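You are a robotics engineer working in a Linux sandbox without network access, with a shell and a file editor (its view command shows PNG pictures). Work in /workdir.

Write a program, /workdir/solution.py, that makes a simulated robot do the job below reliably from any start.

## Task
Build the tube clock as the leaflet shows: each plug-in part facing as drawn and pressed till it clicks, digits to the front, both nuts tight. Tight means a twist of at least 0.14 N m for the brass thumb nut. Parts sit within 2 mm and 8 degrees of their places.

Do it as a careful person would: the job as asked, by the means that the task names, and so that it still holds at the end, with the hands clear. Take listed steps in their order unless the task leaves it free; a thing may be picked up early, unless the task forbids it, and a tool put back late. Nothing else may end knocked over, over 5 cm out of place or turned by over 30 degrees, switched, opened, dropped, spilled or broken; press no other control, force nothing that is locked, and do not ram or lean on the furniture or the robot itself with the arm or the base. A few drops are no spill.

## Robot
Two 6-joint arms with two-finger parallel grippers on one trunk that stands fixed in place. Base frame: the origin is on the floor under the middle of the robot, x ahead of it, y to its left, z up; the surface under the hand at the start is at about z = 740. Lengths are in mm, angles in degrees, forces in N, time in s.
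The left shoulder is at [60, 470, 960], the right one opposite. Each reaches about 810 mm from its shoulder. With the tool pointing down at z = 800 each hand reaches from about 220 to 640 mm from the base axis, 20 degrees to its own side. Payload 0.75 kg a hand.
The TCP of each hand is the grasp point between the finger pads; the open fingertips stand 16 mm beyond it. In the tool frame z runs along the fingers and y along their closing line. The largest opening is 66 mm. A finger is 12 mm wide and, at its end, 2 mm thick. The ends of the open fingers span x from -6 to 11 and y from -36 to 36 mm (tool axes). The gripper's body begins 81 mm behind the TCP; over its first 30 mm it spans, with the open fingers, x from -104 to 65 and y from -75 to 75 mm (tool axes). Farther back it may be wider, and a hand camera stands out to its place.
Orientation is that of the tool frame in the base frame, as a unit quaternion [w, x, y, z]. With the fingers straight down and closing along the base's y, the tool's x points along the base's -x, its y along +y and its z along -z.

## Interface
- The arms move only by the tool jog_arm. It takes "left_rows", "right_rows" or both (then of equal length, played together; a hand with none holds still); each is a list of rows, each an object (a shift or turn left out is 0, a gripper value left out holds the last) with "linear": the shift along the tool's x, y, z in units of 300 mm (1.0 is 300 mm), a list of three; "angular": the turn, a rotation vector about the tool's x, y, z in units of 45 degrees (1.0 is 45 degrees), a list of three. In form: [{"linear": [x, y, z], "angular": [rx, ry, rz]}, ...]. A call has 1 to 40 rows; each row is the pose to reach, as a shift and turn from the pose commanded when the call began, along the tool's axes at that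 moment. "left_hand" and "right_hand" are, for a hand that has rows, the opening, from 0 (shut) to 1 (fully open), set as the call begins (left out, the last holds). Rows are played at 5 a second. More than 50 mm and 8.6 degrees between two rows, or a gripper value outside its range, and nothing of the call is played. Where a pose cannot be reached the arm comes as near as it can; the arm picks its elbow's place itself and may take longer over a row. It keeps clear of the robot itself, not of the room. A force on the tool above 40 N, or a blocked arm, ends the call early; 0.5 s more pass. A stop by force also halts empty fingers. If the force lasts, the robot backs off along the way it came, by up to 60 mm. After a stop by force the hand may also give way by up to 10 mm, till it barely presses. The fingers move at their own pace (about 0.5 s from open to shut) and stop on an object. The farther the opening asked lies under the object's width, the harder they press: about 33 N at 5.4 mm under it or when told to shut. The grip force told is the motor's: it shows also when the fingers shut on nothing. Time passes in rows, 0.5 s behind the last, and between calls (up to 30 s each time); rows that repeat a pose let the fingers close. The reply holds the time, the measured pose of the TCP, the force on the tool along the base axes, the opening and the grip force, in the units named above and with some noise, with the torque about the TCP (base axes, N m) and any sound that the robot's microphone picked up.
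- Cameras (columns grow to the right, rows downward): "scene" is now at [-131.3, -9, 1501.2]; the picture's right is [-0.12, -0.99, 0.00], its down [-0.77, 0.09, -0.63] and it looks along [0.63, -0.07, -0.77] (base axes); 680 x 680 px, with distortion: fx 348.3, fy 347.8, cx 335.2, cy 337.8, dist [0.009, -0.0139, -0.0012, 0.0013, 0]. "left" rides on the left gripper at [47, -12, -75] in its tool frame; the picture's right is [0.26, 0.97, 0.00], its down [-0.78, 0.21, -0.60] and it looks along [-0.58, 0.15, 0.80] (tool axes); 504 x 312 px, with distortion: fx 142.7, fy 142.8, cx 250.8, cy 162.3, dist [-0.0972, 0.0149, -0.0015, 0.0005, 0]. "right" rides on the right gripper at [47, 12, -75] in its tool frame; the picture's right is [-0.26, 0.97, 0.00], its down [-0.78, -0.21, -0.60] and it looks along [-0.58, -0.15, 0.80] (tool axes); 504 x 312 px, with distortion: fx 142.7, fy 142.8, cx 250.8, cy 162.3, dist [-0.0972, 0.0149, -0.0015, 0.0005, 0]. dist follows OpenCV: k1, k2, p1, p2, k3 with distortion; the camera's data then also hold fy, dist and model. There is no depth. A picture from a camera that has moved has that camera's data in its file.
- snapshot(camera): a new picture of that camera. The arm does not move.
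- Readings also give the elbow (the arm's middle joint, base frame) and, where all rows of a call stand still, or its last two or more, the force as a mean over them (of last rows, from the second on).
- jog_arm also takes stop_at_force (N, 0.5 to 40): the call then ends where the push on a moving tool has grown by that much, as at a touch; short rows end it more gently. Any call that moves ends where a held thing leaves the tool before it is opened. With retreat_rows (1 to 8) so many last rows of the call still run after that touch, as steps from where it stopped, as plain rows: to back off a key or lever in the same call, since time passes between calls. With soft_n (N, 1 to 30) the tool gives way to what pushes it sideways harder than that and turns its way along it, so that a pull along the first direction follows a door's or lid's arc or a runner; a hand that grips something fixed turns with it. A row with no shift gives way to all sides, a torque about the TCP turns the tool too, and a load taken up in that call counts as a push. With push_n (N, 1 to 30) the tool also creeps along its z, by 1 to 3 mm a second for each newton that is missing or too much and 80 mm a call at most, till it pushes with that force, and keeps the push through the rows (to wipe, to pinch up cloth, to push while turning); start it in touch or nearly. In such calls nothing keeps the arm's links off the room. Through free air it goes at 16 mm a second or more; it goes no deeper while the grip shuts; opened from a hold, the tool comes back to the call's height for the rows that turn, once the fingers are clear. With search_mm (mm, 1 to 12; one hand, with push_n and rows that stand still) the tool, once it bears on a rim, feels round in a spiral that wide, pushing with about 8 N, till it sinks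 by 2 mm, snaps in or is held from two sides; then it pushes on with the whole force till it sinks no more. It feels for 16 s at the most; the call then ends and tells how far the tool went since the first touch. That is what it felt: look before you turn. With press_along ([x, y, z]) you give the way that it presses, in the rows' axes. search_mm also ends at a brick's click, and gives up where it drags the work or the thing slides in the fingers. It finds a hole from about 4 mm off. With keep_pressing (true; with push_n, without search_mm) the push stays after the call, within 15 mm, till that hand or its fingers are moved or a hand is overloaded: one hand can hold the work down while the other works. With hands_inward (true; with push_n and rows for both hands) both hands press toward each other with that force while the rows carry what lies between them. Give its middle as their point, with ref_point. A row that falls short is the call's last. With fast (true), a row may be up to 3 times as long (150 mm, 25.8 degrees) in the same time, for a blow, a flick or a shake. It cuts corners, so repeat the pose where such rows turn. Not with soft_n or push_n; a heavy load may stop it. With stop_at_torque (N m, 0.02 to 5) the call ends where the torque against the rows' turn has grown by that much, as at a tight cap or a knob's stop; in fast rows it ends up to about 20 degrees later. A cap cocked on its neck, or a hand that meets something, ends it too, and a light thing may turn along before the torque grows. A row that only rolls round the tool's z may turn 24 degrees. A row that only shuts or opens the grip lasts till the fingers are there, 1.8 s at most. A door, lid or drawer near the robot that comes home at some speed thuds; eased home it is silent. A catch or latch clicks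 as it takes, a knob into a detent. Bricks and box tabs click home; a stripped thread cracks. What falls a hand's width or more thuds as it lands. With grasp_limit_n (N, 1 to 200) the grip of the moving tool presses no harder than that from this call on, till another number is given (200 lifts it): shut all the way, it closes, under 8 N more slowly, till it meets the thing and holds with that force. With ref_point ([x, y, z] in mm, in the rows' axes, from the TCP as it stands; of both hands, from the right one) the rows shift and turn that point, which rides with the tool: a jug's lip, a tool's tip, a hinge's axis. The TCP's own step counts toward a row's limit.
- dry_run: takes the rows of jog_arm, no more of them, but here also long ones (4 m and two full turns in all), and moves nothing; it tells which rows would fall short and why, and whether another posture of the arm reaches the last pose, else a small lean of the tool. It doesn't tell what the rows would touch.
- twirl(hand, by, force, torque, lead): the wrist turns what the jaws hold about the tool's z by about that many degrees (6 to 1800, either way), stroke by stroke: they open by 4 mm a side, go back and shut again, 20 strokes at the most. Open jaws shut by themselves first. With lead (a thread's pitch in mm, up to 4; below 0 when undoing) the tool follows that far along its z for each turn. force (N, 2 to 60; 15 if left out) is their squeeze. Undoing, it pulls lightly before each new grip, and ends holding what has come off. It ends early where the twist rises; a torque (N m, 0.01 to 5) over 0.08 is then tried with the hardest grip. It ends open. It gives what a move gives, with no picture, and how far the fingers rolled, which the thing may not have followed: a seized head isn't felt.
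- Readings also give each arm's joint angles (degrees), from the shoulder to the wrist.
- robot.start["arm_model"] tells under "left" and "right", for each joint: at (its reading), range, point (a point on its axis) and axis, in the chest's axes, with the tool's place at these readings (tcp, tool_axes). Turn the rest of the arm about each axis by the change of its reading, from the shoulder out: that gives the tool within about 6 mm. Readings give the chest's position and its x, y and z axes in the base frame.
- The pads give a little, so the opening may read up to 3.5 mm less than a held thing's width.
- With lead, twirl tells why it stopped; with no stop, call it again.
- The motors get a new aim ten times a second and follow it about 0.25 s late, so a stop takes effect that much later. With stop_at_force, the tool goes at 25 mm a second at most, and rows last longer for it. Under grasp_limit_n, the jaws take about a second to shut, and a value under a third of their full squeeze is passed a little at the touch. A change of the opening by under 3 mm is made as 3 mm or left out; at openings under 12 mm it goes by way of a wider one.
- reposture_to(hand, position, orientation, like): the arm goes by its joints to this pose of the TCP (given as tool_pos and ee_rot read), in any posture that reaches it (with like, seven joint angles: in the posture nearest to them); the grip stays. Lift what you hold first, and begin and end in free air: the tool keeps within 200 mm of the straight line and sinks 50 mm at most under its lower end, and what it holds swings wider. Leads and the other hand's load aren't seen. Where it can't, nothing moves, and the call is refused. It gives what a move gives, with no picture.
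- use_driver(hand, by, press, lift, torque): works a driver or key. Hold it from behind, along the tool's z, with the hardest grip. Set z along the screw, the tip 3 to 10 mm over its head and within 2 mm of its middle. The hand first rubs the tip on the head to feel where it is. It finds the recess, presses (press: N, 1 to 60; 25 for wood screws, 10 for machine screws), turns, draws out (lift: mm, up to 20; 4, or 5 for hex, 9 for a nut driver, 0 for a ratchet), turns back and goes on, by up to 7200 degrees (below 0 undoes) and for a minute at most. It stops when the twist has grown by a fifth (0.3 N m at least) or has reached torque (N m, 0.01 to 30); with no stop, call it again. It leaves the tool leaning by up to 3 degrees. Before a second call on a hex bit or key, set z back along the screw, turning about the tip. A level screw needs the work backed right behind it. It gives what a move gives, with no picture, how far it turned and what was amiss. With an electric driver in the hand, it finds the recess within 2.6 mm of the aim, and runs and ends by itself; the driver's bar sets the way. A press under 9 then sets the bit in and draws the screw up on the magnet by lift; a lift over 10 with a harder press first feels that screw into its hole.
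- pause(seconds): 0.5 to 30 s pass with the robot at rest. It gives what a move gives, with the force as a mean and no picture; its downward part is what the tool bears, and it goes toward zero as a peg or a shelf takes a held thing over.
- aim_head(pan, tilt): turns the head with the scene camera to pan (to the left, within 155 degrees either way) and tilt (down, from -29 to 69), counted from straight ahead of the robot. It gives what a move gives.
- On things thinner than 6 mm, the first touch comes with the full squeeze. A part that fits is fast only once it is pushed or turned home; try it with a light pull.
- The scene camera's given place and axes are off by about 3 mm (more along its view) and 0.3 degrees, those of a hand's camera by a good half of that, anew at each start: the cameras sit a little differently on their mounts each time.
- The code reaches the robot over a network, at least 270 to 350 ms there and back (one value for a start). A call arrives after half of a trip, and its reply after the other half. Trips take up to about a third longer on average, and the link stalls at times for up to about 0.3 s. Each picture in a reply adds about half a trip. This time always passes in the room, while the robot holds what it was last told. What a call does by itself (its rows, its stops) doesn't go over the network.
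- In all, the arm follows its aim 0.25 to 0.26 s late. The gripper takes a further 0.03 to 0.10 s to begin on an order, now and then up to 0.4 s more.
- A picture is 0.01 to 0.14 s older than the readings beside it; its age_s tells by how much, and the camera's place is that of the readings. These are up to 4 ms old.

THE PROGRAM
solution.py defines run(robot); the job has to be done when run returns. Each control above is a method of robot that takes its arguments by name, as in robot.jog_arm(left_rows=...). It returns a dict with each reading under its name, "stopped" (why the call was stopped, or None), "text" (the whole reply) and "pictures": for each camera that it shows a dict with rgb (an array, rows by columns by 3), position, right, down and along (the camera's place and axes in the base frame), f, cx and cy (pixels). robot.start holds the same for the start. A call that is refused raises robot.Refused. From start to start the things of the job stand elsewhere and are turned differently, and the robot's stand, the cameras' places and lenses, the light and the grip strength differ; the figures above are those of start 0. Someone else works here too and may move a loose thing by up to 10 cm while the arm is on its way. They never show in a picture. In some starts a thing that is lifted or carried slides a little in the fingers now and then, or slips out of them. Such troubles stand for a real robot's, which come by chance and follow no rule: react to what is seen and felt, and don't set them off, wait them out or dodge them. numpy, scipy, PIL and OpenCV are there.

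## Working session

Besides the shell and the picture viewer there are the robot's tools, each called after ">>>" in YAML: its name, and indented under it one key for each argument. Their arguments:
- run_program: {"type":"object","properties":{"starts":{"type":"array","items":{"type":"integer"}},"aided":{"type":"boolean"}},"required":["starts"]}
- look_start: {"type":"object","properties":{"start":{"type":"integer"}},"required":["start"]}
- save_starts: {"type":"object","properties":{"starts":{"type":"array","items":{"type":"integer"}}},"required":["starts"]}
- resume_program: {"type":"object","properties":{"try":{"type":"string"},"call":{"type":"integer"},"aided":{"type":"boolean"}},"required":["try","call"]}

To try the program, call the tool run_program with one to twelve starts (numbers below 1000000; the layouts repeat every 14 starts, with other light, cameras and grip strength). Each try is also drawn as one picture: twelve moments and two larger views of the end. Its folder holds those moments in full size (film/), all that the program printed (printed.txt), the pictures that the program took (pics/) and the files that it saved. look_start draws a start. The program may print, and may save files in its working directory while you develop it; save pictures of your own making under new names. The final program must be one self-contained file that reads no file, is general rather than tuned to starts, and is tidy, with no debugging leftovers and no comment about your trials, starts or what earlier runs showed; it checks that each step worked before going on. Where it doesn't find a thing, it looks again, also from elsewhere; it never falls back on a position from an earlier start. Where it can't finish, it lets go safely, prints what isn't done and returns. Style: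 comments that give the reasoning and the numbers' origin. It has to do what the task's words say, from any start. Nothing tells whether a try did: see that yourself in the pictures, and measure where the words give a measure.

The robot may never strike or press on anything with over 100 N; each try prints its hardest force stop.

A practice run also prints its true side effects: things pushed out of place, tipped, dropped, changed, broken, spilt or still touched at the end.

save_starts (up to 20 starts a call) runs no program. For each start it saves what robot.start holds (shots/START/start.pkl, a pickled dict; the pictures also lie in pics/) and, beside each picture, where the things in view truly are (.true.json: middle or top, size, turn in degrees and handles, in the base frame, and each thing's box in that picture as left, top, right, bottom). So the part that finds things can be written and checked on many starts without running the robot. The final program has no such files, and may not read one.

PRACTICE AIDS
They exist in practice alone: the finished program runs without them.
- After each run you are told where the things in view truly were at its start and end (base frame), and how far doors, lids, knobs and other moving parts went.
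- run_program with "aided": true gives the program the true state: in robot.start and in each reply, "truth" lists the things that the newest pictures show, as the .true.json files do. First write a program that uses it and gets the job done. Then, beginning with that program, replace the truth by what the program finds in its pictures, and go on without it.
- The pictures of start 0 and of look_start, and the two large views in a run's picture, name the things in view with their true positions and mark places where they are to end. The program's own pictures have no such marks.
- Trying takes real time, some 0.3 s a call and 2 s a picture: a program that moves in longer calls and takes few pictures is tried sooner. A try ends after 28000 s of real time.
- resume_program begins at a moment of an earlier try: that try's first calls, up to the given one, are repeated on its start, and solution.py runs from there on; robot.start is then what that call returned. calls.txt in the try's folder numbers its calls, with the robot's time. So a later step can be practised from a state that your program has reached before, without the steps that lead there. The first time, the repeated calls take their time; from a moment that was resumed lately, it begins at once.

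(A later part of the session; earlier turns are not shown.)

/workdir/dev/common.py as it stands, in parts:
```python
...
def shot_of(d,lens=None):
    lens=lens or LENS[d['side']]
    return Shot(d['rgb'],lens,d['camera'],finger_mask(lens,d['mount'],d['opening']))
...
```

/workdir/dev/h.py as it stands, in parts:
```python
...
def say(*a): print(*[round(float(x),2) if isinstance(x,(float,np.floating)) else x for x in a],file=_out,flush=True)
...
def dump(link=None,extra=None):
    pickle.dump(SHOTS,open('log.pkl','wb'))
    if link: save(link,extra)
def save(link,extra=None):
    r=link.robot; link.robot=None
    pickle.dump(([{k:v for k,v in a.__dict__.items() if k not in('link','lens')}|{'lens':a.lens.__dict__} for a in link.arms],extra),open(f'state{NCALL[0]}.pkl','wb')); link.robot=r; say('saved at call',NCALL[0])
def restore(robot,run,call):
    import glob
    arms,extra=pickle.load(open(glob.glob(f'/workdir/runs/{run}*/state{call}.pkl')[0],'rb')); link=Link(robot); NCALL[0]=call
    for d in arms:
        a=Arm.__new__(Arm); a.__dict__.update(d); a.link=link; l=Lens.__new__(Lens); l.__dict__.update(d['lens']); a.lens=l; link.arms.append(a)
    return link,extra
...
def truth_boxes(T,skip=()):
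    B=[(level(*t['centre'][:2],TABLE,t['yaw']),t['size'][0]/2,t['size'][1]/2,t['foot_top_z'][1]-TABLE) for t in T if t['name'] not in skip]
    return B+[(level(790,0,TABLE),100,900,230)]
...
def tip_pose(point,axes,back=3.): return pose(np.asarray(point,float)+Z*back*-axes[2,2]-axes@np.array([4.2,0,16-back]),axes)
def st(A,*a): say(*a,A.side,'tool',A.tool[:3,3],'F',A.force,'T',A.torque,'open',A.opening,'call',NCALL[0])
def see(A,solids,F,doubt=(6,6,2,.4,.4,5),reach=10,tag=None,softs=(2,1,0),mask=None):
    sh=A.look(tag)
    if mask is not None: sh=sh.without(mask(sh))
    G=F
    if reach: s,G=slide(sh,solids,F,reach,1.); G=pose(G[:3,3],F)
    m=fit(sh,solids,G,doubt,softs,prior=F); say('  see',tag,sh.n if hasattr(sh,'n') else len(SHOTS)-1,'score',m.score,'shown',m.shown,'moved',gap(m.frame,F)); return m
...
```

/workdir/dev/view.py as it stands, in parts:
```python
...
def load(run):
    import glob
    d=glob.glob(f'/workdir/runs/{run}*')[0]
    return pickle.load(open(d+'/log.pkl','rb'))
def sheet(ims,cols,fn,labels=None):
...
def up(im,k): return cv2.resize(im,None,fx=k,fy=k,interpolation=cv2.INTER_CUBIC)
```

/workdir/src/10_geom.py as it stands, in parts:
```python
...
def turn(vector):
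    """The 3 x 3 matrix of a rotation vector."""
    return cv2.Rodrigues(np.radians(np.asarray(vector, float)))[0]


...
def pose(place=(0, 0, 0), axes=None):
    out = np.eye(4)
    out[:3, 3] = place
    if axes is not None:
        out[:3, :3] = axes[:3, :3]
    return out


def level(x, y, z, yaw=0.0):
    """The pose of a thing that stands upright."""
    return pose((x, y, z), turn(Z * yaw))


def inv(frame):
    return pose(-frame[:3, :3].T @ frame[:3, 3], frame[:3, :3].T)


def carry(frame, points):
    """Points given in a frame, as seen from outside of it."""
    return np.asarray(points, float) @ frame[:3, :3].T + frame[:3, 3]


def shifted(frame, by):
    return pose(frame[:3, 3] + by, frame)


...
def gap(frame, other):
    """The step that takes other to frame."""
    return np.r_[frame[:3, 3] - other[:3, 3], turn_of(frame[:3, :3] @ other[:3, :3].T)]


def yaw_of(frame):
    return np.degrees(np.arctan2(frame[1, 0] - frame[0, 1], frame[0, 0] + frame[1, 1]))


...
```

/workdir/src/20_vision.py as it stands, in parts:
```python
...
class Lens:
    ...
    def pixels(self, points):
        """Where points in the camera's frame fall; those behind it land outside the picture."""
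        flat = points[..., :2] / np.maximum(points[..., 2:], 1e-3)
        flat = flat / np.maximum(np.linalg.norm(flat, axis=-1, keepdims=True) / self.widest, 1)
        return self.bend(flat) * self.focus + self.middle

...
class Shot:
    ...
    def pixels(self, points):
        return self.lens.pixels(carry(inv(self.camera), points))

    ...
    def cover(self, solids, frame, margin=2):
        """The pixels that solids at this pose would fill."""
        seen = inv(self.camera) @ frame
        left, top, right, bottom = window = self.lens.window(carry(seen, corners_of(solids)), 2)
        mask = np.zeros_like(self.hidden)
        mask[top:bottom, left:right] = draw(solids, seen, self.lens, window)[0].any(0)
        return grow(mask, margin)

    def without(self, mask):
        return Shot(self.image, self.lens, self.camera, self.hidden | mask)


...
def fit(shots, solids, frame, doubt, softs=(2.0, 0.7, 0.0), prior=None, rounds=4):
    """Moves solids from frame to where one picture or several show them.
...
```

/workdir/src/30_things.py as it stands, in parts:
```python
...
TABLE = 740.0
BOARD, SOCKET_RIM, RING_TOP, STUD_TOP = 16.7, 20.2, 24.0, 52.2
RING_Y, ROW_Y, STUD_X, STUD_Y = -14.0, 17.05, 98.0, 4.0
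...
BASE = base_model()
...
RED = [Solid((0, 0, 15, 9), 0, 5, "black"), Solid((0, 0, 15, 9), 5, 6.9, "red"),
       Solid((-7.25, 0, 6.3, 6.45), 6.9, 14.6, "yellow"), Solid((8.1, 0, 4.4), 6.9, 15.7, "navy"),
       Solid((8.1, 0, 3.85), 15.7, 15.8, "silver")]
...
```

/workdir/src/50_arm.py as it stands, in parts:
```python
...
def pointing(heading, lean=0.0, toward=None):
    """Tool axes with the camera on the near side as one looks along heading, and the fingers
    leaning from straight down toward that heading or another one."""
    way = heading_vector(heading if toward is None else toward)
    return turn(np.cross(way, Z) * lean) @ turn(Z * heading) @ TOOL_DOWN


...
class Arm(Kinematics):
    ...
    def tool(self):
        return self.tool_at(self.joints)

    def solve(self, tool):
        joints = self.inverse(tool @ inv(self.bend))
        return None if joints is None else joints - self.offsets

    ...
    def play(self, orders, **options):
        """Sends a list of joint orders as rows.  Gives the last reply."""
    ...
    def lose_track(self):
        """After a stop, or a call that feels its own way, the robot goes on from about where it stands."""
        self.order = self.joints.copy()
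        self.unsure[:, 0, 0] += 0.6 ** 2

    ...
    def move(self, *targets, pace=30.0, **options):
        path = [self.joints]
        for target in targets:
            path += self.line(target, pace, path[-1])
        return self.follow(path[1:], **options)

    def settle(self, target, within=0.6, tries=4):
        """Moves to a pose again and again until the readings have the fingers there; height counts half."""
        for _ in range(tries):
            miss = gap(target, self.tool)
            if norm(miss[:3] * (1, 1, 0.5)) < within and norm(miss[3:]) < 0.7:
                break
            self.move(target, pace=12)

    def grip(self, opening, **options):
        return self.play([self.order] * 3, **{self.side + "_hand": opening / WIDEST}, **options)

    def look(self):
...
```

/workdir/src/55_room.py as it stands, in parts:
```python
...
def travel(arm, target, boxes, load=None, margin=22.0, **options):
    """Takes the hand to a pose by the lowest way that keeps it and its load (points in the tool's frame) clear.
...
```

```bash
cd /workdir; cat src/55_room.py src/60_calib.py dev/h.py dev/e6.py dev/build.sh dev/common.py
```

```text
# ----------------------------------------------------------------------------
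# Keeping clear.  The hand is a cloud of points and each thing an upright box.
# ----------------------------------------------------------------------------


def box_points(low, high, spacing):
    """Points on the faces of a box."""
    lines = [np.linspace(a, b, int((b - a) / spacing) + 2) for a, b in zip(low, high)]
    grid = np.stack(np.meshgrid(*lines), -1).reshape(-1, 3)
    return grid[((grid == low) | (grid == high)).any(1)]


# The body as the robot's description gives it, drawn on to the wrist, and the camera's housing.
BODY_POINTS = np.vstack([box_points((-104, -75, -111), (65, 75, -81), 20), box_points((-50, -50, -230), (65, 50, -111), 30),
                         box_points((30, -35, -100), (72, 35, -62), 18)])
# One finger, from its 2 mm end back to the slide: the corners of its section at each depth.
FINGER_POINTS = np.array([(x, y, z) for z in (16, 12, 8, 3, -3, -10, -20, -32, -45, -60)
                          for x in np.linspace(-2 - 0.36 * (16 - z), 10 + 0.2 * (16 - z), 4)
                          for y in (0.1 * (16 - z), 2.5 + 0.44 * (16 - z))])


def hand_points(opening):
    return np.vstack([finger_points(FINGER_POINTS, opening, 1), finger_points(FINGER_POINTS, opening, -1), BODY_POINTS])


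def room_around(points, boxes):
    """The least distance from points to boxes, each (pose of its foot, half length, half width, height)."""
    least = np.inf
    for frame, length, width, height in boxes:
        out = np.abs(carry(inv(frame), points) - Z * height / 2) - (length, width, height / 2)
        least = min(least, (np.linalg.norm(np.maximum(out, 0), axis=1) + np.minimum(out.max(1), 0)).min())
    return float(least)


def raised(arm, tool, by):
    """The pose so much higher, drawn in toward the shoulder as far as the arm's reach asks."""
    for back in range(0, 200, 5):
        higher = shifted(tool, Z * by - heading_vector(arm.outward(tool[:3, 3])) * back)
        if arm.leeway(higher) > 0:
            return higher
    return tool


def travel(arm, target, boxes, load=None, margin=22.0, **options):
    """Takes the hand to a pose by the lowest way that keeps it and its load (points in the tool's frame) clear.

    The margin is twice what the soft joints sag on a long move.
    """
    points = hand_points(arm.opening) if load is None else np.vstack([hand_points(arm.opening), load])

    def room(tool):
        cloud = carry(tool, points)
        return min(room_around(cloud, boxes), cloud[:, 2].min() - TABLE)

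    start, best = arm.tool, None
    lower = min(start[2, 3], target[2, 3])
    for rise in range(0, 281, 20):
        ends = [raised(arm, tool, max(lower + rise - tool[2, 3], 0)) for tool in (start, target)]
        least = min(room(arm.tool_at(joints)) for joints in [arm.solve(ends[0])] + arm.line(ends[1], 20, arm.solve(ends[0]))
                    if joints is not None)
        if best is None or least > best[0] + 1:
            best = least, ends
        if least > margin:
            break
    over_start, over_target = best[1]
    if norm(gap(over_start, start)) > 1:
        arm.move(over_start, over_target, **options)
    else:
        arm.move(over_target, **options)
    if norm(gap(over_target, target)) > 1:
        arm.move(target, pace=20, **options)


def view_pose(arm, point, distance, spin=0.0, lean=0.0, toward=0.0):
    """A tool pose that has the point in the free upper half of the hand's picture.

    spin and toward count from the line that leads out from the shoulder.  The tool leans out
    farther where the arm would not reach otherwise.
    """
    out = arm.outward(point)
    sight = np.array([-0.12, -np.sign(arm.mount[1, 3]) * 0.08, 1.0])
    for more in range(0, 60, 4):
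        axes = turn(np.cross(heading_vector(out), Z) * more) @ pointing(out + spin, lean, out + toward)
        tool = pose(point - axes @ (sight * distance + arm.mount[:3, 3]), axes)
        if arm.leeway(tool) > 2:
            return tool
    return None


def calibrate(arm, anchors):
    """Finds the joints' zero errors from views of the base, which stands flat on the table.

    Each view is (joints, the base as the camera saw it, its information matrix, a number for the
    place where the base stood).  anchors holds a guess (x, y, yaw) and its doubt for each place.
    """
    places = sorted({view[3] for view in arm.views})
    doubts = np.r_[1.5, 1.5, 1.5, 3, 3, 3, 1, 1, 1, 0.2, 0.2, 0.2, np.concatenate([anchors[k][1] for k in places])]
    guess = np.r_[np.zeros(12), np.concatenate([anchors[k][0] for k in places])]
    floor = np.diag([0.4, 0.4, 0.4, 0.3, 0.3, 0.1]) ** 2
    whiten = [np.linalg.inv(np.linalg.cholesky(4 * np.linalg.inv(view[2]) + floor)) for view in arm.views]

    def misses(scaled):
        values = guess + scaled * doubts
        arm.offsets, arm.bend = values[:6], pose(values[6:9], turn(values[9:12]))
        stood = {k: level(x, y, TABLE, yaw) for k, (x, y, yaw) in zip(places, values[12:].reshape(-1, 3))}
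        out = [white @ gap(arm.tool_at(joints) @ arm.mount @ seen, stood[place])
               for (joints, seen, _, place), white in zip(arm.views, whiten)]
        return np.r_[np.concatenate(out), scaled]

    answer = least_squares(misses, np.zeros(len(guess)), loss="soft_l1", f_scale=2, max_nfev=15)
    misses(answer.x)
    return dict(zip(places, (guess + answer.x * doubts)[12:].reshape(-1, 3))), answer.fun[:-len(guess)].reshape(-1, 6)


import pickle, os, sys
np.set_printoptions(suppress=True,precision=2,linewidth=200)
_out=open('out.txt','w')
def say(*a): print(*[round(float(x),2) if isinstance(x,(float,np.floating)) else x for x in a],file=_out,flush=True)
SHOTS=[]; TRUTH={}; NCALL=[0]
_call=Link.call
def _logged(self,name,**kw):
    r=_call(self,name,**kw); NCALL[0]+=1
    if r.get('truth'):
        tr=r['truth']['things'] if isinstance(r['truth'],dict) else r['truth']
        TRUTH['last']=tr
    extra=[l for l in r['text'].split('\n') if l.split(':')[0] not in r and 'joints allow' not in l and l.strip()]
    if name!='snapshot' and (extra or r['stopped']): say('   call',NCALL[0],name,r['stopped'],extra)
    return r
Link.call=_logged
_look=Arm.look
def _look2(self,tag=None):
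    s=_look(self); s.n=len(SHOTS)
    SHOTS.append(dict(tag=tag,side=self.side,rgb=s.image.astype(np.uint8),camera=s.camera,joints=self.joints.copy(),opening=self.opening,mount=self.mount.copy(),blur=self.lens.blur,call=NCALL[0],truth=TRUTH.get('last')))
    return s
Arm.look=_look2
def dump(link=None,extra=None):
    pickle.dump(SHOTS,open('log.pkl','wb'))
    if link: save(link,extra)
def save(link,extra=None):
    r=link.robot; link.robot=None
    pickle.dump(([{k:v for k,v in a.__dict__.items() if k not in('link','lens')}|{'lens':a.lens.__dict__} for a in link.arms],extra),open(f'state{NCALL[0]}.pkl','wb')); link.robot=r; say('saved at call',NCALL[0])
def restore(robot,run,call):
    import glob
    arms,extra=pickle.load(open(glob.glob(f'/workdir/runs/{run}*/state{call}.pkl')[0],'rb')); link=Link(robot); NCALL[0]=call
    for d in arms:
        a=Arm.__new__(Arm); a.__dict__.update(d); a.link=link; l=Lens.__new__(Lens); l.__dict__.update(d['lens']); a.lens=l; link.arms.append(a)
    return link,extra
def truth_of(robot,start=None):
    t=robot.start['truth']; return t['things'] if isinstance(t,dict) else t
def truth_boxes(T,skip=()):
    B=[(level(*t['centre'][:2],TABLE,t['yaw']),t['size'][0]/2,t['size'][1]/2,t['foot_top_z'][1]-TABLE) for t in T if t['name'] not in skip]
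    return B+[(level(790,0,TABLE),100,900,230)]
PARK={'left':pose((300,430,960),pointing(0)),'right':pose((300,-430,960),pointing(0))}
def tip_pose(point,axes,back=3.): return pose(np.asarray(point,float)+Z*back*-axes[2,2]-axes@np.array([4.2,0,16-back]),axes)
def st(A,*a): say(*a,A.side,'tool',A.tool[:3,3],'F',A.force,'T',A.torque,'open',A.opening,'call',NCALL[0])
def see(A,solids,F,doubt=(6,6,2,.4,.4,5),reach=10,tag=None,softs=(2,1,0),mask=None):
    sh=A.look(tag)
    if mask is not None: sh=sh.without(mask(sh))
    G=F
    if reach: s,G=slide(sh,solids,F,reach,1.); G=pose(G[:3,3],F)
    m=fit(sh,solids,G,doubt,softs,prior=F); say('  see',tag,sh.n if hasattr(sh,'n') else len(SHOTS)-1,'score',m.score,'shown',m.shown,'moved',gap(m.frame,F)); return m
def cal(link,T):
    L,R=link.arms; b=[t for t in T if t['name']=='clock base'][0]
    anchors={0:(np.r_[b['centre'][:2],b['yaw']],np.array([.5,.5,.5]))}
    L.move(PARK['left']); R.move(PARK['right'])
    for A in (L,R):
        for i,(dist,spin,lean,toward,dx) in enumerate([(230,0,0,0,0),(190,60,0,0,0),(180,100,25,100,0),(170,0,30,0,0),(180,-100,25,-100,0),(170,-40,25,70,0),(170,40,25,-70,0)]):
            B=level(*anchors[0][0][:2],TABLE,anchors[0][0][2])
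            P=view_pose(A,carry(B,(dx,0,15)),dist,spin,lean,toward)
            if P is None: continue
            A.move(P); sh=A.look('cal')
            s,F=slide(sh,BASE,B,30,1.5); m=fit(sh,BASE,F,[10,10,10,5,5,5],(3,1.5,.7,0),rounds=5)
            if m.score>.6: A.views.append((A.joints.copy(),inv(sh.camera)@m.frame,m.sure,0))
            if i in (1,6):
                A.mount=find_mount(A.lens,A.brightest,A.told_mount); pl,res=calibrate(A,anchors); say(A.side,A.mount[:3,3],pl,A.offsets,gap(A.bend,np.eye(4)),res.std(0))
        if A is L: A.move(PARK[A.side])
    return level(*pl[0][:2],TABLE,pl[0][2])
def run(robot):
    link=Link(robot); L=Arm(link,'left'); R=Arm(link,'right'); T=truth_of(robot)
    B=cal(link,T); save(link,(T,B))
    boxes=truth_boxes(T)
    G=tip_pose((0,RING_Y,BOARD+1.2),pointing(180))
    say(R.leeway(B@G),R.solve(B@G))
    R.grip(36); travel(R,shifted(B@G,Z*30),boxes); R.settle(shifted(B@G,Z*30),1); B=see(R,BASE,B,(3,3,3,.5,.5,2),0,'base').frame
    B=level(*B[:3,3],yaw_of(B))
    R.settle(shifted(B@G,Z*8)); R.move(B@G,pace=5); st(R,'down',gap(R.tool,B@G)); R.look('down')
    R.grip(0); st(R,'shut'); m=see(R,BASE,B,(3,3,3,1,1,2),0,'shut'); save(link,(T,B))
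    P=R.tool
    for h in (5,10,20,35):
        R.move(shifted(P,Z*h),pace=5); st(R,'lift',h,gap(R.tool,P)); m=see(R,BASE,R.tool@inv(P)@B,(3,3,3,3,3,2),0,'lift'); say(gap(m.frame,B))
    link.call('pause',seconds=2); st(R,'pause')
    W=level(305,-45,TABLE,-90); H=inv(m.frame)@R.tool
    R.move(shifted(W@H,Z*30),pace=12); st(R,'over'); m=see(R,BASE,R.tool@inv(H),(3,3,3,3,3,2),0,'over'); H=inv(m.frame)@R.tool
    R.move(shifted(W@H,Z*5),pace=5); st(R,'low'); R.move(shifted(W@H,-Z*2),pace=3); st(R,'set'); R.grip(36); st(R,'open'); R.move(shifted(R.tool,Z*60)); m=see(R,BASE,W,(5,5,3,1,1,3),0,'end')
    dump(link,(T,m.frame))
#!/bin/bash
cd /workdir; cat src/[0-9]*.py "$@" > solution.py
import sys; sys.path.insert(0,'/workdir/dev')
from view import *
import glob,json,os
from scipy.spatial.transform import Rotation
for _f in sorted(glob.glob('/workdir/src/[0-9]*.py')): exec(compile(open(_f).read(),_f,'exec'))
np.set_printoptions(suppress=True,precision=2,linewidth=200)
def q2R(q): return Rotation.from_quat([q[1],q[2],q[3],q[0]]).as_matrix()
def campose(p):
    u,_,v=np.linalg.svd(np.stack([p['right'],p['down'],p['along']],1)); return pose(p['position'],u@v)
def start(i): return pickle.load(open(f'/workdir/shots/{i}/start.pkl','rb'))
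_S3=start(3); LENS={s:Lens(_S3['pictures'][s]) for s in ('left','right')}
def shot_of(d,lens=None):
    lens=lens or LENS[d['side']]
    return Shot(d['rgb'],lens,d['camera'],finger_mask(lens,d['mount'],d['opening']))
def crop(sh,p,r,size=240):
    c=sh.pixels(np.array(p,float)); k=size/(2*r*143/norm(np.array(p)-sh.camera[:3,3]))
    return cv2.warpAffine(sh.image,np.array([[k,0,size/2-k*c[0]],[0,k,size/2-k*c[1]]]),(size,size),flags=cv2.INTER_CUBIC)
```

View /workdir/start0/pics/000_scene.png

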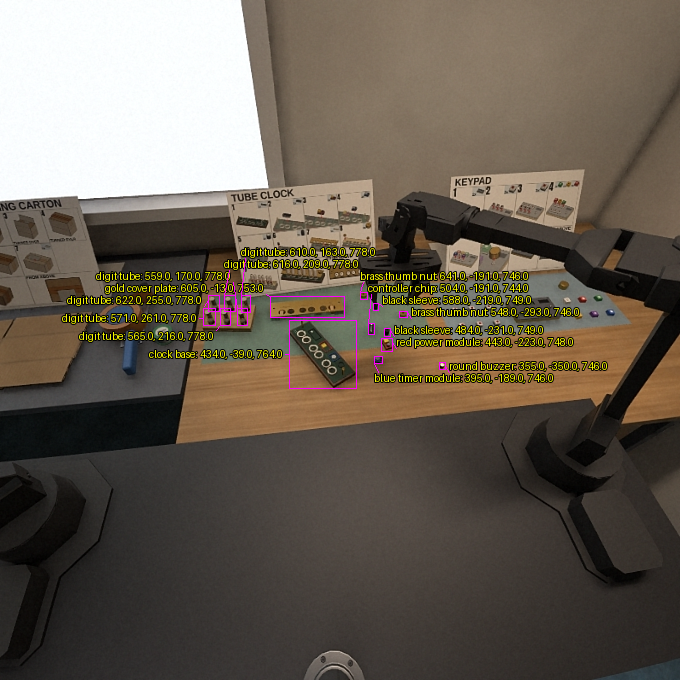

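```bash
cd /workdir; cat dev/view.py dev/lay.py dev/parts.py dev/shape.py; cat runs/013_start3/out.txt | tail -50; ls runs/013_start3 runs/013_start3/pics | head -70; ls v | tail -50
```

```text
import sys; sys.path.insert(0,'/workdir/dev')
import numpy as np, cv2, pickle
from PIL import Image, ImageDraw
def load(run):
    import glob
    d=glob.glob(f'/workdir/runs/{run}*')[0]
    return pickle.load(open(d+'/log.pkl','rb'))
def sheet(ims,cols,fn,labels=None):
    w=max(i.shape[1] for i in ims); h=max(i.shape[0] for i in ims); rows=-(-len(ims)//cols)
    W=np.zeros((rows*h,cols*w,3),np.uint8)
    for k,i in enumerate(ims):
        i=np.ascontiguousarray(np.clip(i,0,255).astype(np.uint8))
        if i.ndim==2: i=np.dstack([i]*3)
        if labels: cv2.putText(i,str(labels[k]),(3,14),0,.45,(255,0,255),1)
        W[k//cols*h:k//cols*h+i.shape[0],k%cols*w:k%cols*w+i.shape[1]]=i
    Image.fromarray(W).save(fn)
def up(im,k): return cv2.resize(im,None,fx=k,fy=k,interpolation=cv2.INTER_CUBIC)
from common import *
def things(i):
    T={}
    for c in ('scene','left','right'):
        for t in json.load(open(f'/workdir/shots/{i}/pics/000_{c}.true.json'))['things']: T[t['name'],tuple(t['centre'])]=t
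    return list(T.values())
if __name__=='__main__':
    ims=[]; k=.42
    for i in range(14):
        im=np.full((int(620*k),int(1000*k),3),255,np.uint8); P=lambda x,y:(int((450-y)*k),int((800-x)*k))
        for s in (470,-470):
            for r in (595,700): cv2.circle(im,P(60,s),int(r*k),(200,200,255) if r==595 else (230,230,230),1)
        far=0
        for t in things(i):
            F=level(*t['centre'],t['yaw']); a,b=t['size'][0]/2,t['size'][1]/2
            c={'clock base':(0,120,0),'gold cover plate':(200,160,0),'black sleeve':(0,0,0),'controller chip':(0,0,0),'red power module':(255,0,0),'blue timer module':(0,0,255),'brass thumb nut':(200,160,0),'digit tube':(255,100,0),'round buzzer':(0,200,200)}.get(t['name'],(170,170,170))
            pts=np.array([P(*p[:2]) for p in carry(F,[(a,b,0),(a,-b,0),(-a,-b,0),(-a,b,0)])]); cv2.polylines(im,[pts],True,c,1)
            if t['name'] in('clock base','gold cover plate'): cv2.line(im,tuple(map(int,pts[1])),tuple(map(int,pts[2])),c,3)
            if t['name']=='digit tube': far=max(far,np.hypot(t['centre'][0]-60,t['centre'][1]-470))
        print(i,round(far),[(t['name'][:9],t['yaw']) for t in things(i) if t['name'] in ('tube rack','gold cover plate','clock base')],[t['yaw'] for t in things(i) if t['name']=='digit tube'])
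        ims.append(im)
    sheet(ims,4,'/workdir/v/a.png',list(range(14)))
from common import *
from shape import optimise
PAINTS.update(legs=(110,110,110),print=(90,90,90),grey=(60,60,62))
def chip(p): return [Solid((0,0,p['l'],p['w']),p['lo'],p['h'],'black'),Solid((0,0,p['ll'],p['lw']),p['lo2'],p['lh'],'legs',holes=[(0,0,30,p['w']-.05)]),Solid((p['dx'],0,p['dr']),p['h'],p['h']+.1,'white'),Solid((p['tx'],0,p['tl'],p['tw']),p['h'],p['h']+.1,'print')]
def red(p): return [Solid((0,0,p['l2'],p['w2']),0,p['a'],'black'),Solid((0,0,p['l'],p['w']),p['a'],p['b'],'red'),Solid((p['yx'],0,p['yl'],p['yw']),p['b'],p['yh'],'yellow'),Solid((p['cx'],p['cy'],p['cr']),p['b'],p['ch'],'navy'),Solid((p['cx'],p['cy'],p['tr']),p['ch'],p['ch']+.1,'silver')]
def blue(p): return [Solid((0,0,p['l2'],p['w2']),0,p['a'],'black'),Solid((0,0,p['l'],p['w']),p['a'],p['b'],'blue'),Solid((p['cx'],0,p['cr']),p['b'],p['ch'],'silver'),Solid((p['kx'],0,p['kl'],p['kw']),p['b'],p['kh'],'grey')]
def buzz(p): return [Solid((0,0,p['r']),0,p['h'],'black'),Solid((0,0,p['t']),p['h'],p['h']+.1,'white')]
def sleeve(p): return [Solid((0,0,p['r']),0,p['h'],'grey','black',[(0,0,p['i'])],'hole'),Solid((0,0,p['i']+.1),0,3,'hole')]
def nut(p): return [Solid((0,0,p['r']),p['lo'],p['h'],'brass','brass',[(0,0,p['i'])],'hole'),Solid((0,0,p['i']+.1),0,p['lo']+1,'hole')]
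def plate(p):
    H=[(s*p[k],p['ry'],p['r']) for k in ('r1','r2','r3') for s in (1,-1)]+[(s*p['sx'],p['sy'],p['sr']) for s in (1,-1)]
    return [Solid((0,0,p['l'],p['w']),0,p['h'],'gold',holes=H)]+[Solid((s*p['rx'],0,p['rw'],25),-12,0,'beech') for s in (1,-1)]+[Solid((s*p['sx'],p['sy'],p['sr']+.2),-1,0,'hole') for s in (1,-1)]
JOBS={'controller chip':(chip,dict(l=18,w=7,lo=1,h=8,ll=17.5,lw=8,lo2=0.5,lh=5.5,dx=-14.3,dr=2.8,tx=3,tl=12,tw=2.5),['l'],level(601,-464,740,-64)),
'red power module':(red,dict(l=15,w=9,l2=15,w2=9,a=5,b=7,yx=-7,yl=6.3,yw=6.3,yh=16,cx=8.5,cy=0,cr=4,ch=16,tr=3.5),['l'],level(513,-164,740,82)),
'blue timer module':(blue,dict(l=10,w=9,l2=10,w2=9,a=5,b=7,cx=-2.6,cr=6.2,ch=11,kx=7,kl=1.8,kw=5,kh=9),['l'],level(401,-186,740,-144)),
'round buzzer':(buzz,dict(r=6,h=12,t=5.6),['r'],level(660,-221,740,0)),
'black sleeve':(sleeve,dict(r=7,h=19,i=3),['r'],level(402,-107,740,0)),
'brass thumb nut':(nut,dict(r=10.4,h=13,i=2.4,lo=1),['r'],level(591,-337,740,0)),
'plate':(plate,dict(l=108,w=29,h=3,r1=13,r2=48.2,r3=74.5,ry=-14.2,r=10.5,sx=99,sy=4,sr=2.5,rx=74,rw=6),['l'],level(581,-183,752,-87))}
if __name__=='__main__':
  S=load('012')
  for name in sys.argv[1:]:
    name=[k for k in JOBS if name in k][0]; build,P,fixed,F0=JOBS[name]; V=[shot_of(d) for d in S if d['tag']==name]; Fs=[]
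    for sh in V:
        s,F=slide(sh,build(P),F0,14,1.); m=fit(sh,build(P),pose(F[:3,3],F0),[3,3,3,.3,.3,1],(2,1,0),prior=F0); Fs.append(m.frame)
    P,Fs=optimise(build,P,[k for k in P if k not in fixed],V,Fs,iters=5 if name!='plate' else 3,doubt=(3,3,3,.3,.3,1),priors=[F0]*len(V),h=.2,verbose=False)
    ims=[]
    for sh,F in zip(V,Fs):
        m=Match(sh,build(P),F); print(name,round(m.score,3),gap(F,F0))
        k=min(200/max(m.image.shape[:2]),9); ims+=[cv2.resize(x,None,fx=k,fy=k,interpolation=cv2.INTER_CUBIC) for x in (m.image,m.drawn)]
    sheet(ims[::2]+ims[1::2],len(V),f'/workdir/v/{name.split()[-1]}{name[0]}.png')
from common import *
def optimise(build,P,free,views,poses,iters=3,doubt=(10,10,10,5,5,5),h=.25,sig=2.0,priors=None,verbose=True):
    P=dict(P); P0=dict(P); poses=list(poses); priors=priors or list(poses); pull=np.diag(1/np.square(np.array(doubt,float)))
    for it in range(iters):
        n=len(free); H=np.eye(n)/sig**2; g=np.array([P0[k]-P[k] for k in free])/sig**2; keep=[]; sc=[]
        Ms=[(build({**P,k:P[k]+h}),build({**P,k:P[k]-h})) for k in free]; M=build(P)
        for sh,F,pr in zip(views,poses,priors):
            m=Match(sh,M,F); used=m.weight>0; sc.append(m.score)
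            def dr(M,F): return m.edges(Match(sh,M,F,window=m.window).drawn)[used].ravel()
            J=[(dr(a,F)-dr(b,F))/(2*h) for a,b in Ms]
            for k in range(6):
                st=np.zeros(6); st[k]=h*(1 if k<3 else 60/np.ptp(corners_of(M),axis=0).max())
                J.append((dr(M,nudged(F,st))-dr(M,nudged(F,-st)))/(2*st[k]))
            J=np.array(J).T; size=blur((m.error**2).sum(-1),1.)[used]/3
            w=np.repeat(1/(max(np.median(size),2)+.25*size),3)/8
            A=(J*w[:,None]).T@J; b=(J*w[:,None]).T@m.error[used].ravel()
            A[n:,n:]+=pull; b[n:]-=pull@gap(F,pr)
            Ai=np.linalg.inv(A[n:,n:]); H+=A[:n,:n]-A[:n,n:]@Ai@A[n:,:n]; g+=b[:n]-A[:n,n:]@Ai@b[n:]; keep.append((Ai,A[n:,:n],b[n:]))
        d=np.clip(np.linalg.solve(H,g),-1,1)
        for k,v in zip(free,d): P[k]+=v
        poses=[nudged(F,Ai@(b-B@d)) for F,(Ai,B,b) in zip(poses,keep)]
        if verbose: print('score',round(np.mean(sc),3),'step',abs(d).max().round(2),flush=True)
    sd=np.sqrt(np.diag(np.linalg.inv(H)))
    print({k:round(float(P[k]),2) for k in free}); print('sd>0.1',{k:round(float(s),2) for k,s in zip(free,sd) if s>.1})
    return P,poses
left [ 47.5  -12.82 -75.97] {0: array([342.  ,  34.03, -97.05])} [-1.29  0.29 -0.16  3.66  0.06 -1.17] [-0.96 -0.05 -0.06 -0.07 -0.09 -0.01] [0.11 0.29 0.26 0.16 0.13 0.11]
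left [ 47.54 -12.8  -76.09] {0: array([341.62,  34.7 , -97.  ])} [-1.    0.66 -0.69  3.13  0.54 -0.79] [-0.51  0.16 -0.3  -0.17 -0.2  -0.  ] [0.42 0.64 0.98 0.2  0.8  0.22]
right [ 48.39  12.46 -77.29] {0: array([342.07,  34.17, -97.21])} [-0.28 -0.37  0.33  1.35 -0.06 -4.15] [-0.69  0.67  0.08 -0.03 -0.16 -0.02] [0.44 0.2  0.7  0.39 0.52 0.38]
right [ 48.49  12.44 -77.69] {0: array([342.45,  35.03, -96.84])} [-0.59 -0.38  0.78  1.81 -0.54 -4.78] [-1.87  0.58 -1.54 -0.08 -0.13 -0.02] [0.6  0.4  0.75 0.24 0.78 0.6 ]
saved at call 31
7.83 [ 62.72  60.17  46.37  -1.93  73.7  -16.19]
  see base 14 score 0.84 shown 0.96 moved [ 0.04  0.01  0.04  0.11  0.04 -0.08]
down [ 0.17  1.08  4.05  0.41 -0.18 -0.04] right tool [329.27  41.97 777.99] F [-1.7 -3.   3.7] T [ 0.02 -0.14 -0.02] open 35.9 call 38
shut right tool [328.98  42.07 777.97] F [-3.7 -5.9  3. ] T [ 0.1  -0.11 -0.01] open 17.0 call 40
  see shut 16 score 0.74 shown 0.85 moved [ 1.39  0.46  0.16  0.17 -0.16 -0.42]
saved at call 41
lift 5 [-1.3   0.26  0.14 -0.19  0.18  0.11] right tool [329.06  41.31 778.06] F [ 2.1  3.6 -1. ] T [ 0.03 -0.01 -0.01] open 17.0 call 42
  see lift 17 score 0.74 shown 0.85 moved [ 2.86 -0.38  0.06  0.37 -0.31 -0.35]
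[ 1.45 -0.22  0.18  0.18 -0.13 -0.24]
lift 10 [-2.38 -2.13  0.1  -0.73  0.56  0.19] right tool [327.97  38.92 778.02] F [ 2.9  6.9 -2.1] T [ 0.02  0.   -0.02] open 17.1 call 44
  see lift 18 score 0.74 shown 0.84 moved [ 3.24 -0.11  0.12  0.87 -0.72 -0.31]
[ 0.51 -2.68  0.19  0.15 -0.16 -0.12]
lift 20 [-1.25 -1.48 15.18 -0.33  0.23  0.02] right tool [329.1   39.56 793.09] F [ 2.8  5.3 -3.6] T [-0.13  0.04  0.  ] open 17.1 call 46
  see lift 19 score 0.74 shown 0.84 moved [ 3.29 -0.27  0.17  0.92 -0.66 -0.31]
[ 1.88 -1.97 15.33  0.59 -0.43 -0.3 ]
lift 35 [-0.02 -0.87 32.15 -0.26  0.17  0.03] right tool [330.34  40.18 810.07] F [ 3.4  6.1 -3.6] T [-0.11  0.1   0.  ] open 17.1 call 48
  see lift 20 score 0.75 shown 0.84 moved [ 3.26  0.01  0.14  0.91 -0.59 -0.3 ]
[ 3.13 -1.02 32.28  0.65 -0.42 -0.27]
pause right tool [330.33  39.98 810.05] F [ 3.5  4.8 -2.6] T [-0.07  0.04  0.03] open 17.1 call 50
over right tool [290.25 -40.57 809.45] F [ 1.4  3.3 -2.2] T [-0.1   0.1  -0.04] open 17.1 call 51
  see over 21 score 0.75 shown 0.84 moved [-0.16 -0.67 -0.38 -0.02  0.05 -0.06]
low right tool [289.33 -41.4  779.52] F [-0.5  0.7 -4.1] T [0.07 0.02 0.03] open 17.1 call 53
set right tool [290.13 -41.29 777.87] F [-1.1 -0.9 -0.3] T [-0.1  -0.01 -0.01] open 17.1 call 54
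open right tool [290.42 -39.74 777.97] F [ 1.1  2.9 -0.5] T [-0.09  0.03 -0.02] open 36.0 call 55
  see end 22 score 0.87 shown 0.98 moved [ 1.37 -1.23 -0.37  0.1  -0.06  0.  ]
saved at call 57
runs/013_start3:
calls.txt
film
film.png
log.pkl
out.txt
pics
printed.txt
solution.py
state31.pkl
state41.pkl
state57.pkl

runs/013_start3/pics:
000_left.json
000_left.png
000_right.json
000_right.png
000_scene.json
000_scene.png
005_left.json
005_left.png
008_left.json
008_left.png
010_left.json
010_left.png
013_left.json
013_left.png
016_left.json
016_left.png
019_left.json
019_left.png
022_left.json
022_left.png
026_right.json
026_right.png
029_right.json
029_right.png
031_right.json
031_right.png
034_right.json
034_right.png
037_right.json
037_right.png
040_right.json
040_right.png
043_right.json
043_right.png
048_right.json
048_right.png
053_right.json
053_right.png
055_right.json
055_right.png
058_right.json
058_right.png
060_right.json
060_right.png
063_right.json
063_right.png
065_right.json
065_right.png
069_right.json
069_right.png
075_right.json
075_right.png
a.png
b.png
buzzerr.png
c.png
chipc.png
moduleb.png
moduler.png
nutb.png
platep.png
sleeveb.png
```

```bash
cd /workdir; cat > dev/e7.py <<'EOF'

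def flat(F,z=TABLE): return level(F[0,3],F[1,3],z,yaw_of(F))
def pick(A,solids,F,G,width,boxes,tag):
    A.grip(width+14); travel(A,shifted(F@G,Z*35),boxes); 
    F=see(A,solids,F,(6,6,1.5,.4,.4,6),14,tag).frame
    A.move(shifted(flat(F)@G,Z*14),pace=10); F=see(A,solids,F,(2,2,1,.4,.4,3),0,tag,(1,0)).frame
    A.settle(shifted(flat(F)@G,Z*14),.8)
    A.move(flat(F)@G,pace=4); st(A,'down',gap(A.tool,flat(F)@G))
    A.settle(flat(F)@G,.8,2); st(A,'down',gap(A.tool,flat(F)@G))
    F=see(A,solids,F,(2,2,1,.4,.4,3),0,tag,(1,0)).frame
    A.grip(0); st(A,'shut'); H=inv(A.tool)@F
    A.move(shifted(A.tool,Z*40),pace=12); st(A,'up')
    m=see(A,solids,A.tool@H,(2,2,2,4,4,4),0,tag+' held'); H=inv(A.tool)@m.frame
    say('in hand',gap(H,inv(G)))
    return H
def over(A,solids,H,B,seat,h,tag):
    sh=A.look(tag)
    mp=fit(sh,solids,A.tool@H,(1,1,1,2,2,2),(1,0)); H=inv(A.tool)@mp.frame
    mb=fit(sh.without(sh.cover(solids,mp.frame)),BASE,B,(3,3,3,1.5,1.5,2),(1.5,.7,0))
    say('  over',sh.n,'part',mp.score,'base',mb.score,mb.shown,'base moved',gap(mb.frame,B),'rel',gap(inv(mb.frame)@mp.frame,seat))
    return H,mb.frame
def run(robot):
    link,(T,B)=restore(robot,'013',57); L,R=link.arms; B=flat(B)
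    boxes=truth_boxes(T,('clock base',))+[(B,110,35,53)]
    F=level(513,-164,TABLE,82)
    G=tip_pose((-2,0,4),pointing(0))
    say(R.solve(F@G),R.solve(B@G@pose(axes=turn(Z*180))),R.solve(B@G))
    H=pick(R,RED,F,G,18,boxes,'red')
    seat=level(-2,ROW_Y,BOARD)
    travel(R,shifted(B@seat@inv(H),Z*25),boxes)
    for h in (7,7):
        H,B=over(R,RED,H,B,seat,h,'over'); R.settle(shifted(B@seat@inv(H),Z*h),.5,3)
    H,B=over(R,RED,H,B,seat,h,'over'); save(link,(T,B,H))
    R.move(shifted(B@seat@inv(H),Z*0),pace=2); st(R,'in'); H,B=over(R,RED,H,B,seat,h,'in')
    for n in (10,18,28):
        r=R.play([R.order]*10,push_n=n); R.lose_track(); st(R,'push',n); H,B=over(R,RED,H,B,seat,h,'push')
        if 'click' in r['text']: break
    R.grip(26); R.move(shifted(R.tool,Z*30),pace=10); H,B=over(R,RED,inv(R.tool)@B@seat,B,seat,h,'end')
    dump(link,(T,B))
EOF
dev/build.sh /workdir/dev/h.py /workdir/dev/e7.py; tail -5 runs/013_start3/calls.txt | cut -c1-200; grep -c . runs/013_start3/calls.txt
```

```text
53 126.5 s jog_arm
54 128.3 s jog_arm
55 129.9 s jog_arm
56 132.0 s jog_arm
57 132.3 s snapshot
57
```

>>> resume_program:
  try: "013_start3"
  call: 57
  aided: true

```text
start 3: the program ran to its end; ended at 200 s after 38 calls; force stops 0; side effects: none; picture: runs/014_start3/film.png
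truly, at the start (base frame, mm): clock base middle [342.0, 34.0, 764.0], turned -97.0 degrees; gold cover plate middle [581.0, -183.0, 753.0], turned -87.0 degrees; black sleeve middle [531.0, -321.0, 749.0], turned -61.0 degrees; black sleeve middle [402.0, -107.0, 749.0], turned -158.0 degrees; controller chip middle [601.0, -464.0, 744.0], turned -64.0 degrees; red power module middle [513.0, -164.0, 748.0], turned 82.0 degrees; blue timer module middle [401.0, -186.0, 746.0], turned -144.0 degrees; brass thumb nut middle [591.0, -337.0, 746.0], turned -116.0 degrees; brass thumb nut middle [668.0, -280.0, 746.0], turned -100.0 degrees; digit tube middle [472.0, 145.0, 778.0], turned -83.0 degrees; digit tube middle [471.0, 99.0, 778.0], turned -105.0 degrees; digit tube middle [470.0, 53.0, 778.0], turned -66.0 degrees; digit tube middle [524.0, 144.0, 778.0], turned -96.0 degrees; digit tube middle [523.0, 98.0, 778.0], turned -79.0 degrees; digit tube middle [522.0, 52.0, 778.0], turned -119.0 degrees; tube rack middle [497.0, 99.0, 748.0], turned -91.0 degrees
truly, at the end (base frame, mm): clock base middle [309.0, -44.0, 764.0], turned -89.0 degrees; gold cover plate middle [581.0, -183.0, 753.0], turned -87.0 degrees; black sleeve middle [380.0, -153.0, 749.0], turned -171.0 degrees; red power module middle [326.0, -42.0, 767.0], turned -89.0 degrees; blue timer module middle [401.0, -186.0, 746.0], turned -144.0 degrees; round buzzer middle [660.0, -221.0, 746.0], turned 159.0 degrees; brass thumb nut middle [591.0, -337.0, 746.0], turned -116.0 degrees; brass thumb nut middle [668.0, -280.0, 746.0], turned -100.0 degrees; digit tube middle [472.0, 145.0, 778.0], turned -83.0 degrees; digit tube middle [471.0, 99.0, 778.0], turned -105.0 degrees; digit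 tube middle [470.0, 53.0, 778.0], turned -66.0 degrees; digit tube middle [524.0, 144.0, 778.0], turned -96.0 degrees; digit tube middle [523.0, 98.0, 778.0], turned -79.0 degrees; digit tube middle [522.0, 52.0, 778.0], turned -119.0 degrees; tube rack middle [497.0, 99.0, 748.0], turned -91.0 degrees; cover rest middle [581.0, -183.0, 746.0], turned -89.0 degrees
```

```bash
cd /workdir; cat runs/014_start3/out.txt; cat runs/014_start3/printed.txt | head; cat > dev/show.py <<'EOF'
from common import *
# usage: show.py run cols scale idx...
S=load(sys.argv[1]); cols=int(sys.argv[2]); k=float(sys.argv[3]); idx=[int(i) for i in sys.argv[4:]] or range(len(S))
ims=[]
for i in idx:
    d=S[i]; sh=shot_of(d); c=LENS[d['side']].pixels(carry(inv(d['mount']),np.array([4.,0,18])))
    w,h=(int(170/1),130); x0,y0=int(c[0]-w/2),int(c[1]-h*.55)
    ims.append(up(d['rgb'][y0:y0+h,x0:x0+w],k))
sheet(ims,cols,'/workdir/v/a.png',[f"{i} {S[i]['tag']}" for i in idx])
EOF
python dev/show.py 014 4 2
```

```text
[ 34.66  54.25  61.15  -1.97  64.77 -43.06] [ 60.16  43.31  83.37  -1.97  53.53 -25.54] [ 60.39  43.65  82.69  -1.65  53.74 154.5 ]
  see red 0 score 0.9 shown 1.0 moved [ 0.18  1.43 -0.3   0.22  0.18 -0.01]
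  see red 1 score 0.88 shown 1.0 moved [ 0.19  0.08 -0.31  0.03  0.17 -0.39]
down [ 0.94  0.55  1.58 -0.01  0.01  0.11] right tool [ 514.64 -159.77  761.58] F [ 2.5  0.9 -0.3] T [-0.04  0.05 -0.01] open 32.1 call 67
down [ 0.42  0.22  0.4   0.07 -0.01 -0.01] right tool [ 514.12 -160.1   760.4 ] F [-1.2 -0.5 -0.2] T [ 0.07 -0.08  0.03] open 32.1 call 69
  see red 2 score 0.89 shown 1.0 moved [-0.09 -0.16  0.41  0.31 -0.1   0.07]
shut right tool [ 513.7  -160.38  760.89] F [-3.3 -3.4 -0.8] T [ 0.08 -0.06 -0.02] open 17.2 call 71
up right tool [ 513.29 -160.6   799.94] F [ 3.6  2.5 -0.7] T [-0.01  0.13 -0.01] open 17.2 call 72
  see red held 3 score 0.89 shown 0.86 moved [ 1.79 -0.71  0.7  -0.17 -1.   -0.4 ]
in hand [-0.22 -0.18  0.59  0.75 -0.45  0.29]
  over 4 part 0.76 base 0.83 0.8 base moved [-0.14  0.09 -0.06 -0.07  0.28  0.06] rel [ 1.04 -1.37 21.11 -0.03  1.01 -0.59]
  over 5 part 0.66 base 0.82 0.8 base moved [ 0.28  0.09  0.2   0.04 -0.16 -0.02] rel [-1.66  0.36  6.73 -0.98  2.07 -0.27]
  over 6 part 0.65 base 0.83 0.81 base moved [-0.18  0.04 -0.08 -0.09  0.09  0.04] rel [-1.86  1.04  7.12 -0.95  0.83 -0.73]
saved at call 84
in right tool [323.93 -45.15 781.2 ] F [-1.4 -2.8  1.1] T [ 0.12 -0.04 -0.05] open 17.2 call 85
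  over 7 part 0.66 base 0.8 0.81 base moved [ 1.72  1.41  0.38  0.12 -0.14  0.26] rel [ 0.1  -0.1   1.91  0.6  -1.77 -0.49]
push 10 right tool [324.52 -44.55 780.67] F [-3.9 -6.9 10.5] T [ 0.02  0.07 -0.01] open 17.2 call 87
  over 8 part 0.69 base 0.8 0.81 base moved [ 0.57  0.73 -0.43  0.   -0.03  0.15] rel [ 0.31  0.15  1.64  1.29 -2.51 -0.16]
push 18 right tool [324.67 -43.4  779.26] F [-4.8 -8.8 19.6] T [-0.17  0.24 -0.11] open 17.2 call 89
  over 9 part 0.78 base 0.8 0.81 base moved [ 0.23  0.47  0.22 -0.04  0.08  0.13] rel [ 0.15  0.25  1.39  1.98 -0.61 -0.1 ]
push 28 right tool [325.16 -42.85 778.98] F [ -9.6 -15.1  30.8] T [-0.19  0.43 -0.03] open 17.2 call 91
  over 10 part 0.74 base 0.8 0.81 base moved [ 0.26  0.43 -0.15  0.   -0.01  0.01] rel [ 0.19  0.09  1.19  0.68  0.24 -0.16]
  over 11 part 0.63 base 0.82 0.83 base moved [-0.14  0.05  0.01 -0.02  0.06 -0.01] rel [-3.53  0.75  7.39 -0.78  0.48 -0.68]
saved at call 95
```

View /workdir/v/a.png

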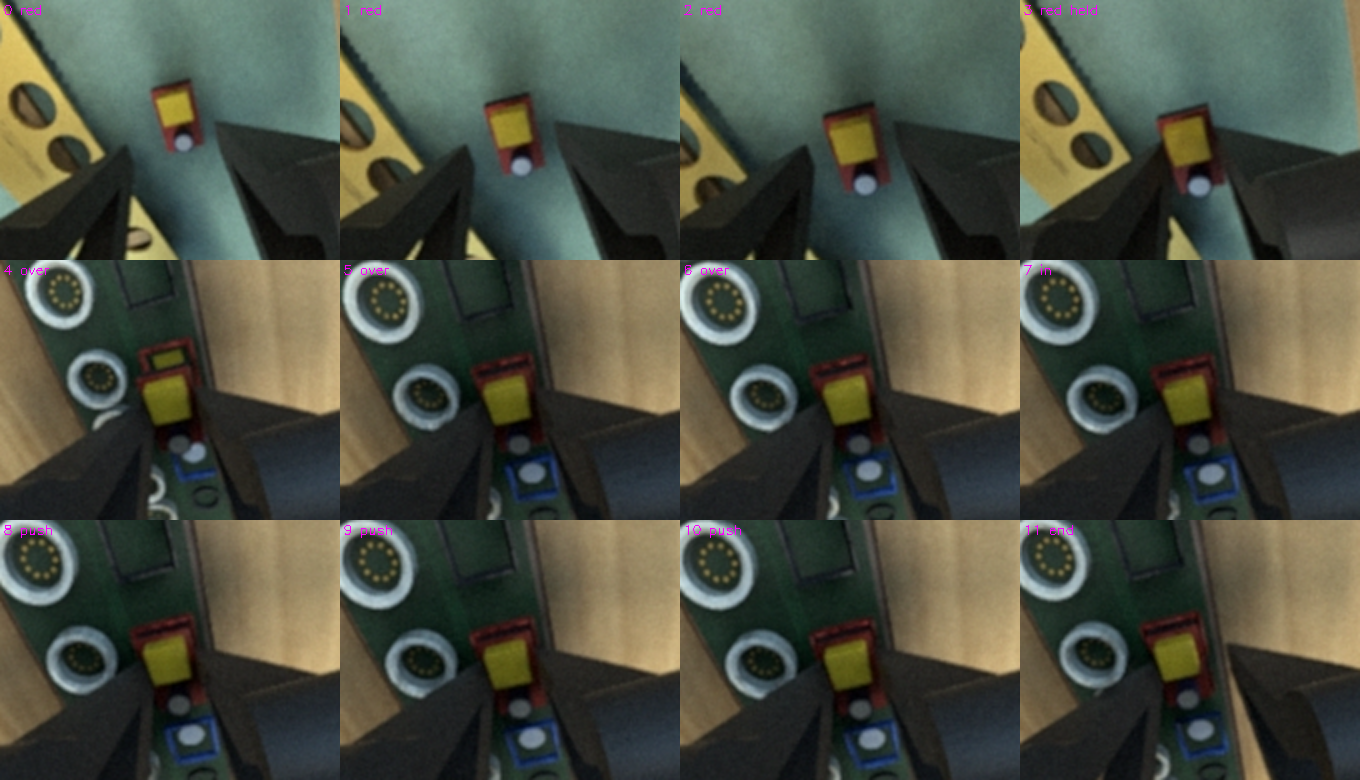

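```bash
cd /workdir; tail -14 runs/014_start3/calls.txt; python - <<'EOF'
import sys; sys.path.insert(0,'dev')
from common import *
S=load('014')
for i in (7,10,11):
    d=S[i]; print(i,d['camera'][:3,3],d['opening'],[ (t['name'],t['centre'],t.get('foot_top_z'),t.get('size')) for t in d['truth'] if t['name'][:3] in('red','clo')])
print([t for t in S[10]['truth'] if t['name'][:3]=='red'])
EOF
```

```text
82 177.9 s jog_arm
83 179.5 s jog_arm
84 179.8 s snapshot
85 182.6 s jog_arm
86 182.9 s snapshot
87 186.6 s jog_arm
88 186.9 s snapshot
89 190.6 s jog_arm
90 190.9 s snapshot
91 194.5 s jog_arm
92 194.8 s snapshot
93 197.2 s jog_arm
94 199.5 s jog_arm
95 199.8 s snapshot
7 [331.88  10.28 855.94] 17.2 [('clock base', [308.0, -46.0, 764.0], [740.0, 789.0], [220.0, 70.0, 49.0]), ('red power module', [325.0, -43.0, 768.0], [758.0, 777.0], [30.0, 18.0, 16.0])]
10 [332.31  11.81 853.85] 17.2 [('clock base', [309.0, -44.0, 764.0], [740.0, 789.0], [220.0, 70.0, 49.0]), ('red power module', [326.0, -42.0, 767.0], [758.0, 776.0], [30.0, 18.0, 16.0])]
11 [335.55  10.36 860.97] 26.2 [('clock base', [309.0, -44.0, 764.0], [740.0, 789.0], [220.0, 70.0, 49.0]), ('red power module', [326.0, -42.0, 767.0], [759.0, 775.0], [30.0, 18.0, 16.0])]
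[{'name': 'red power module', 'centre': [326.0, -42.0, 767.0], 'size': [30.0, 18.0, 16.0], 'yaw': -88.0, 'tilt': 2, 'foot_top_z': [758.0, 776.0]}]
```

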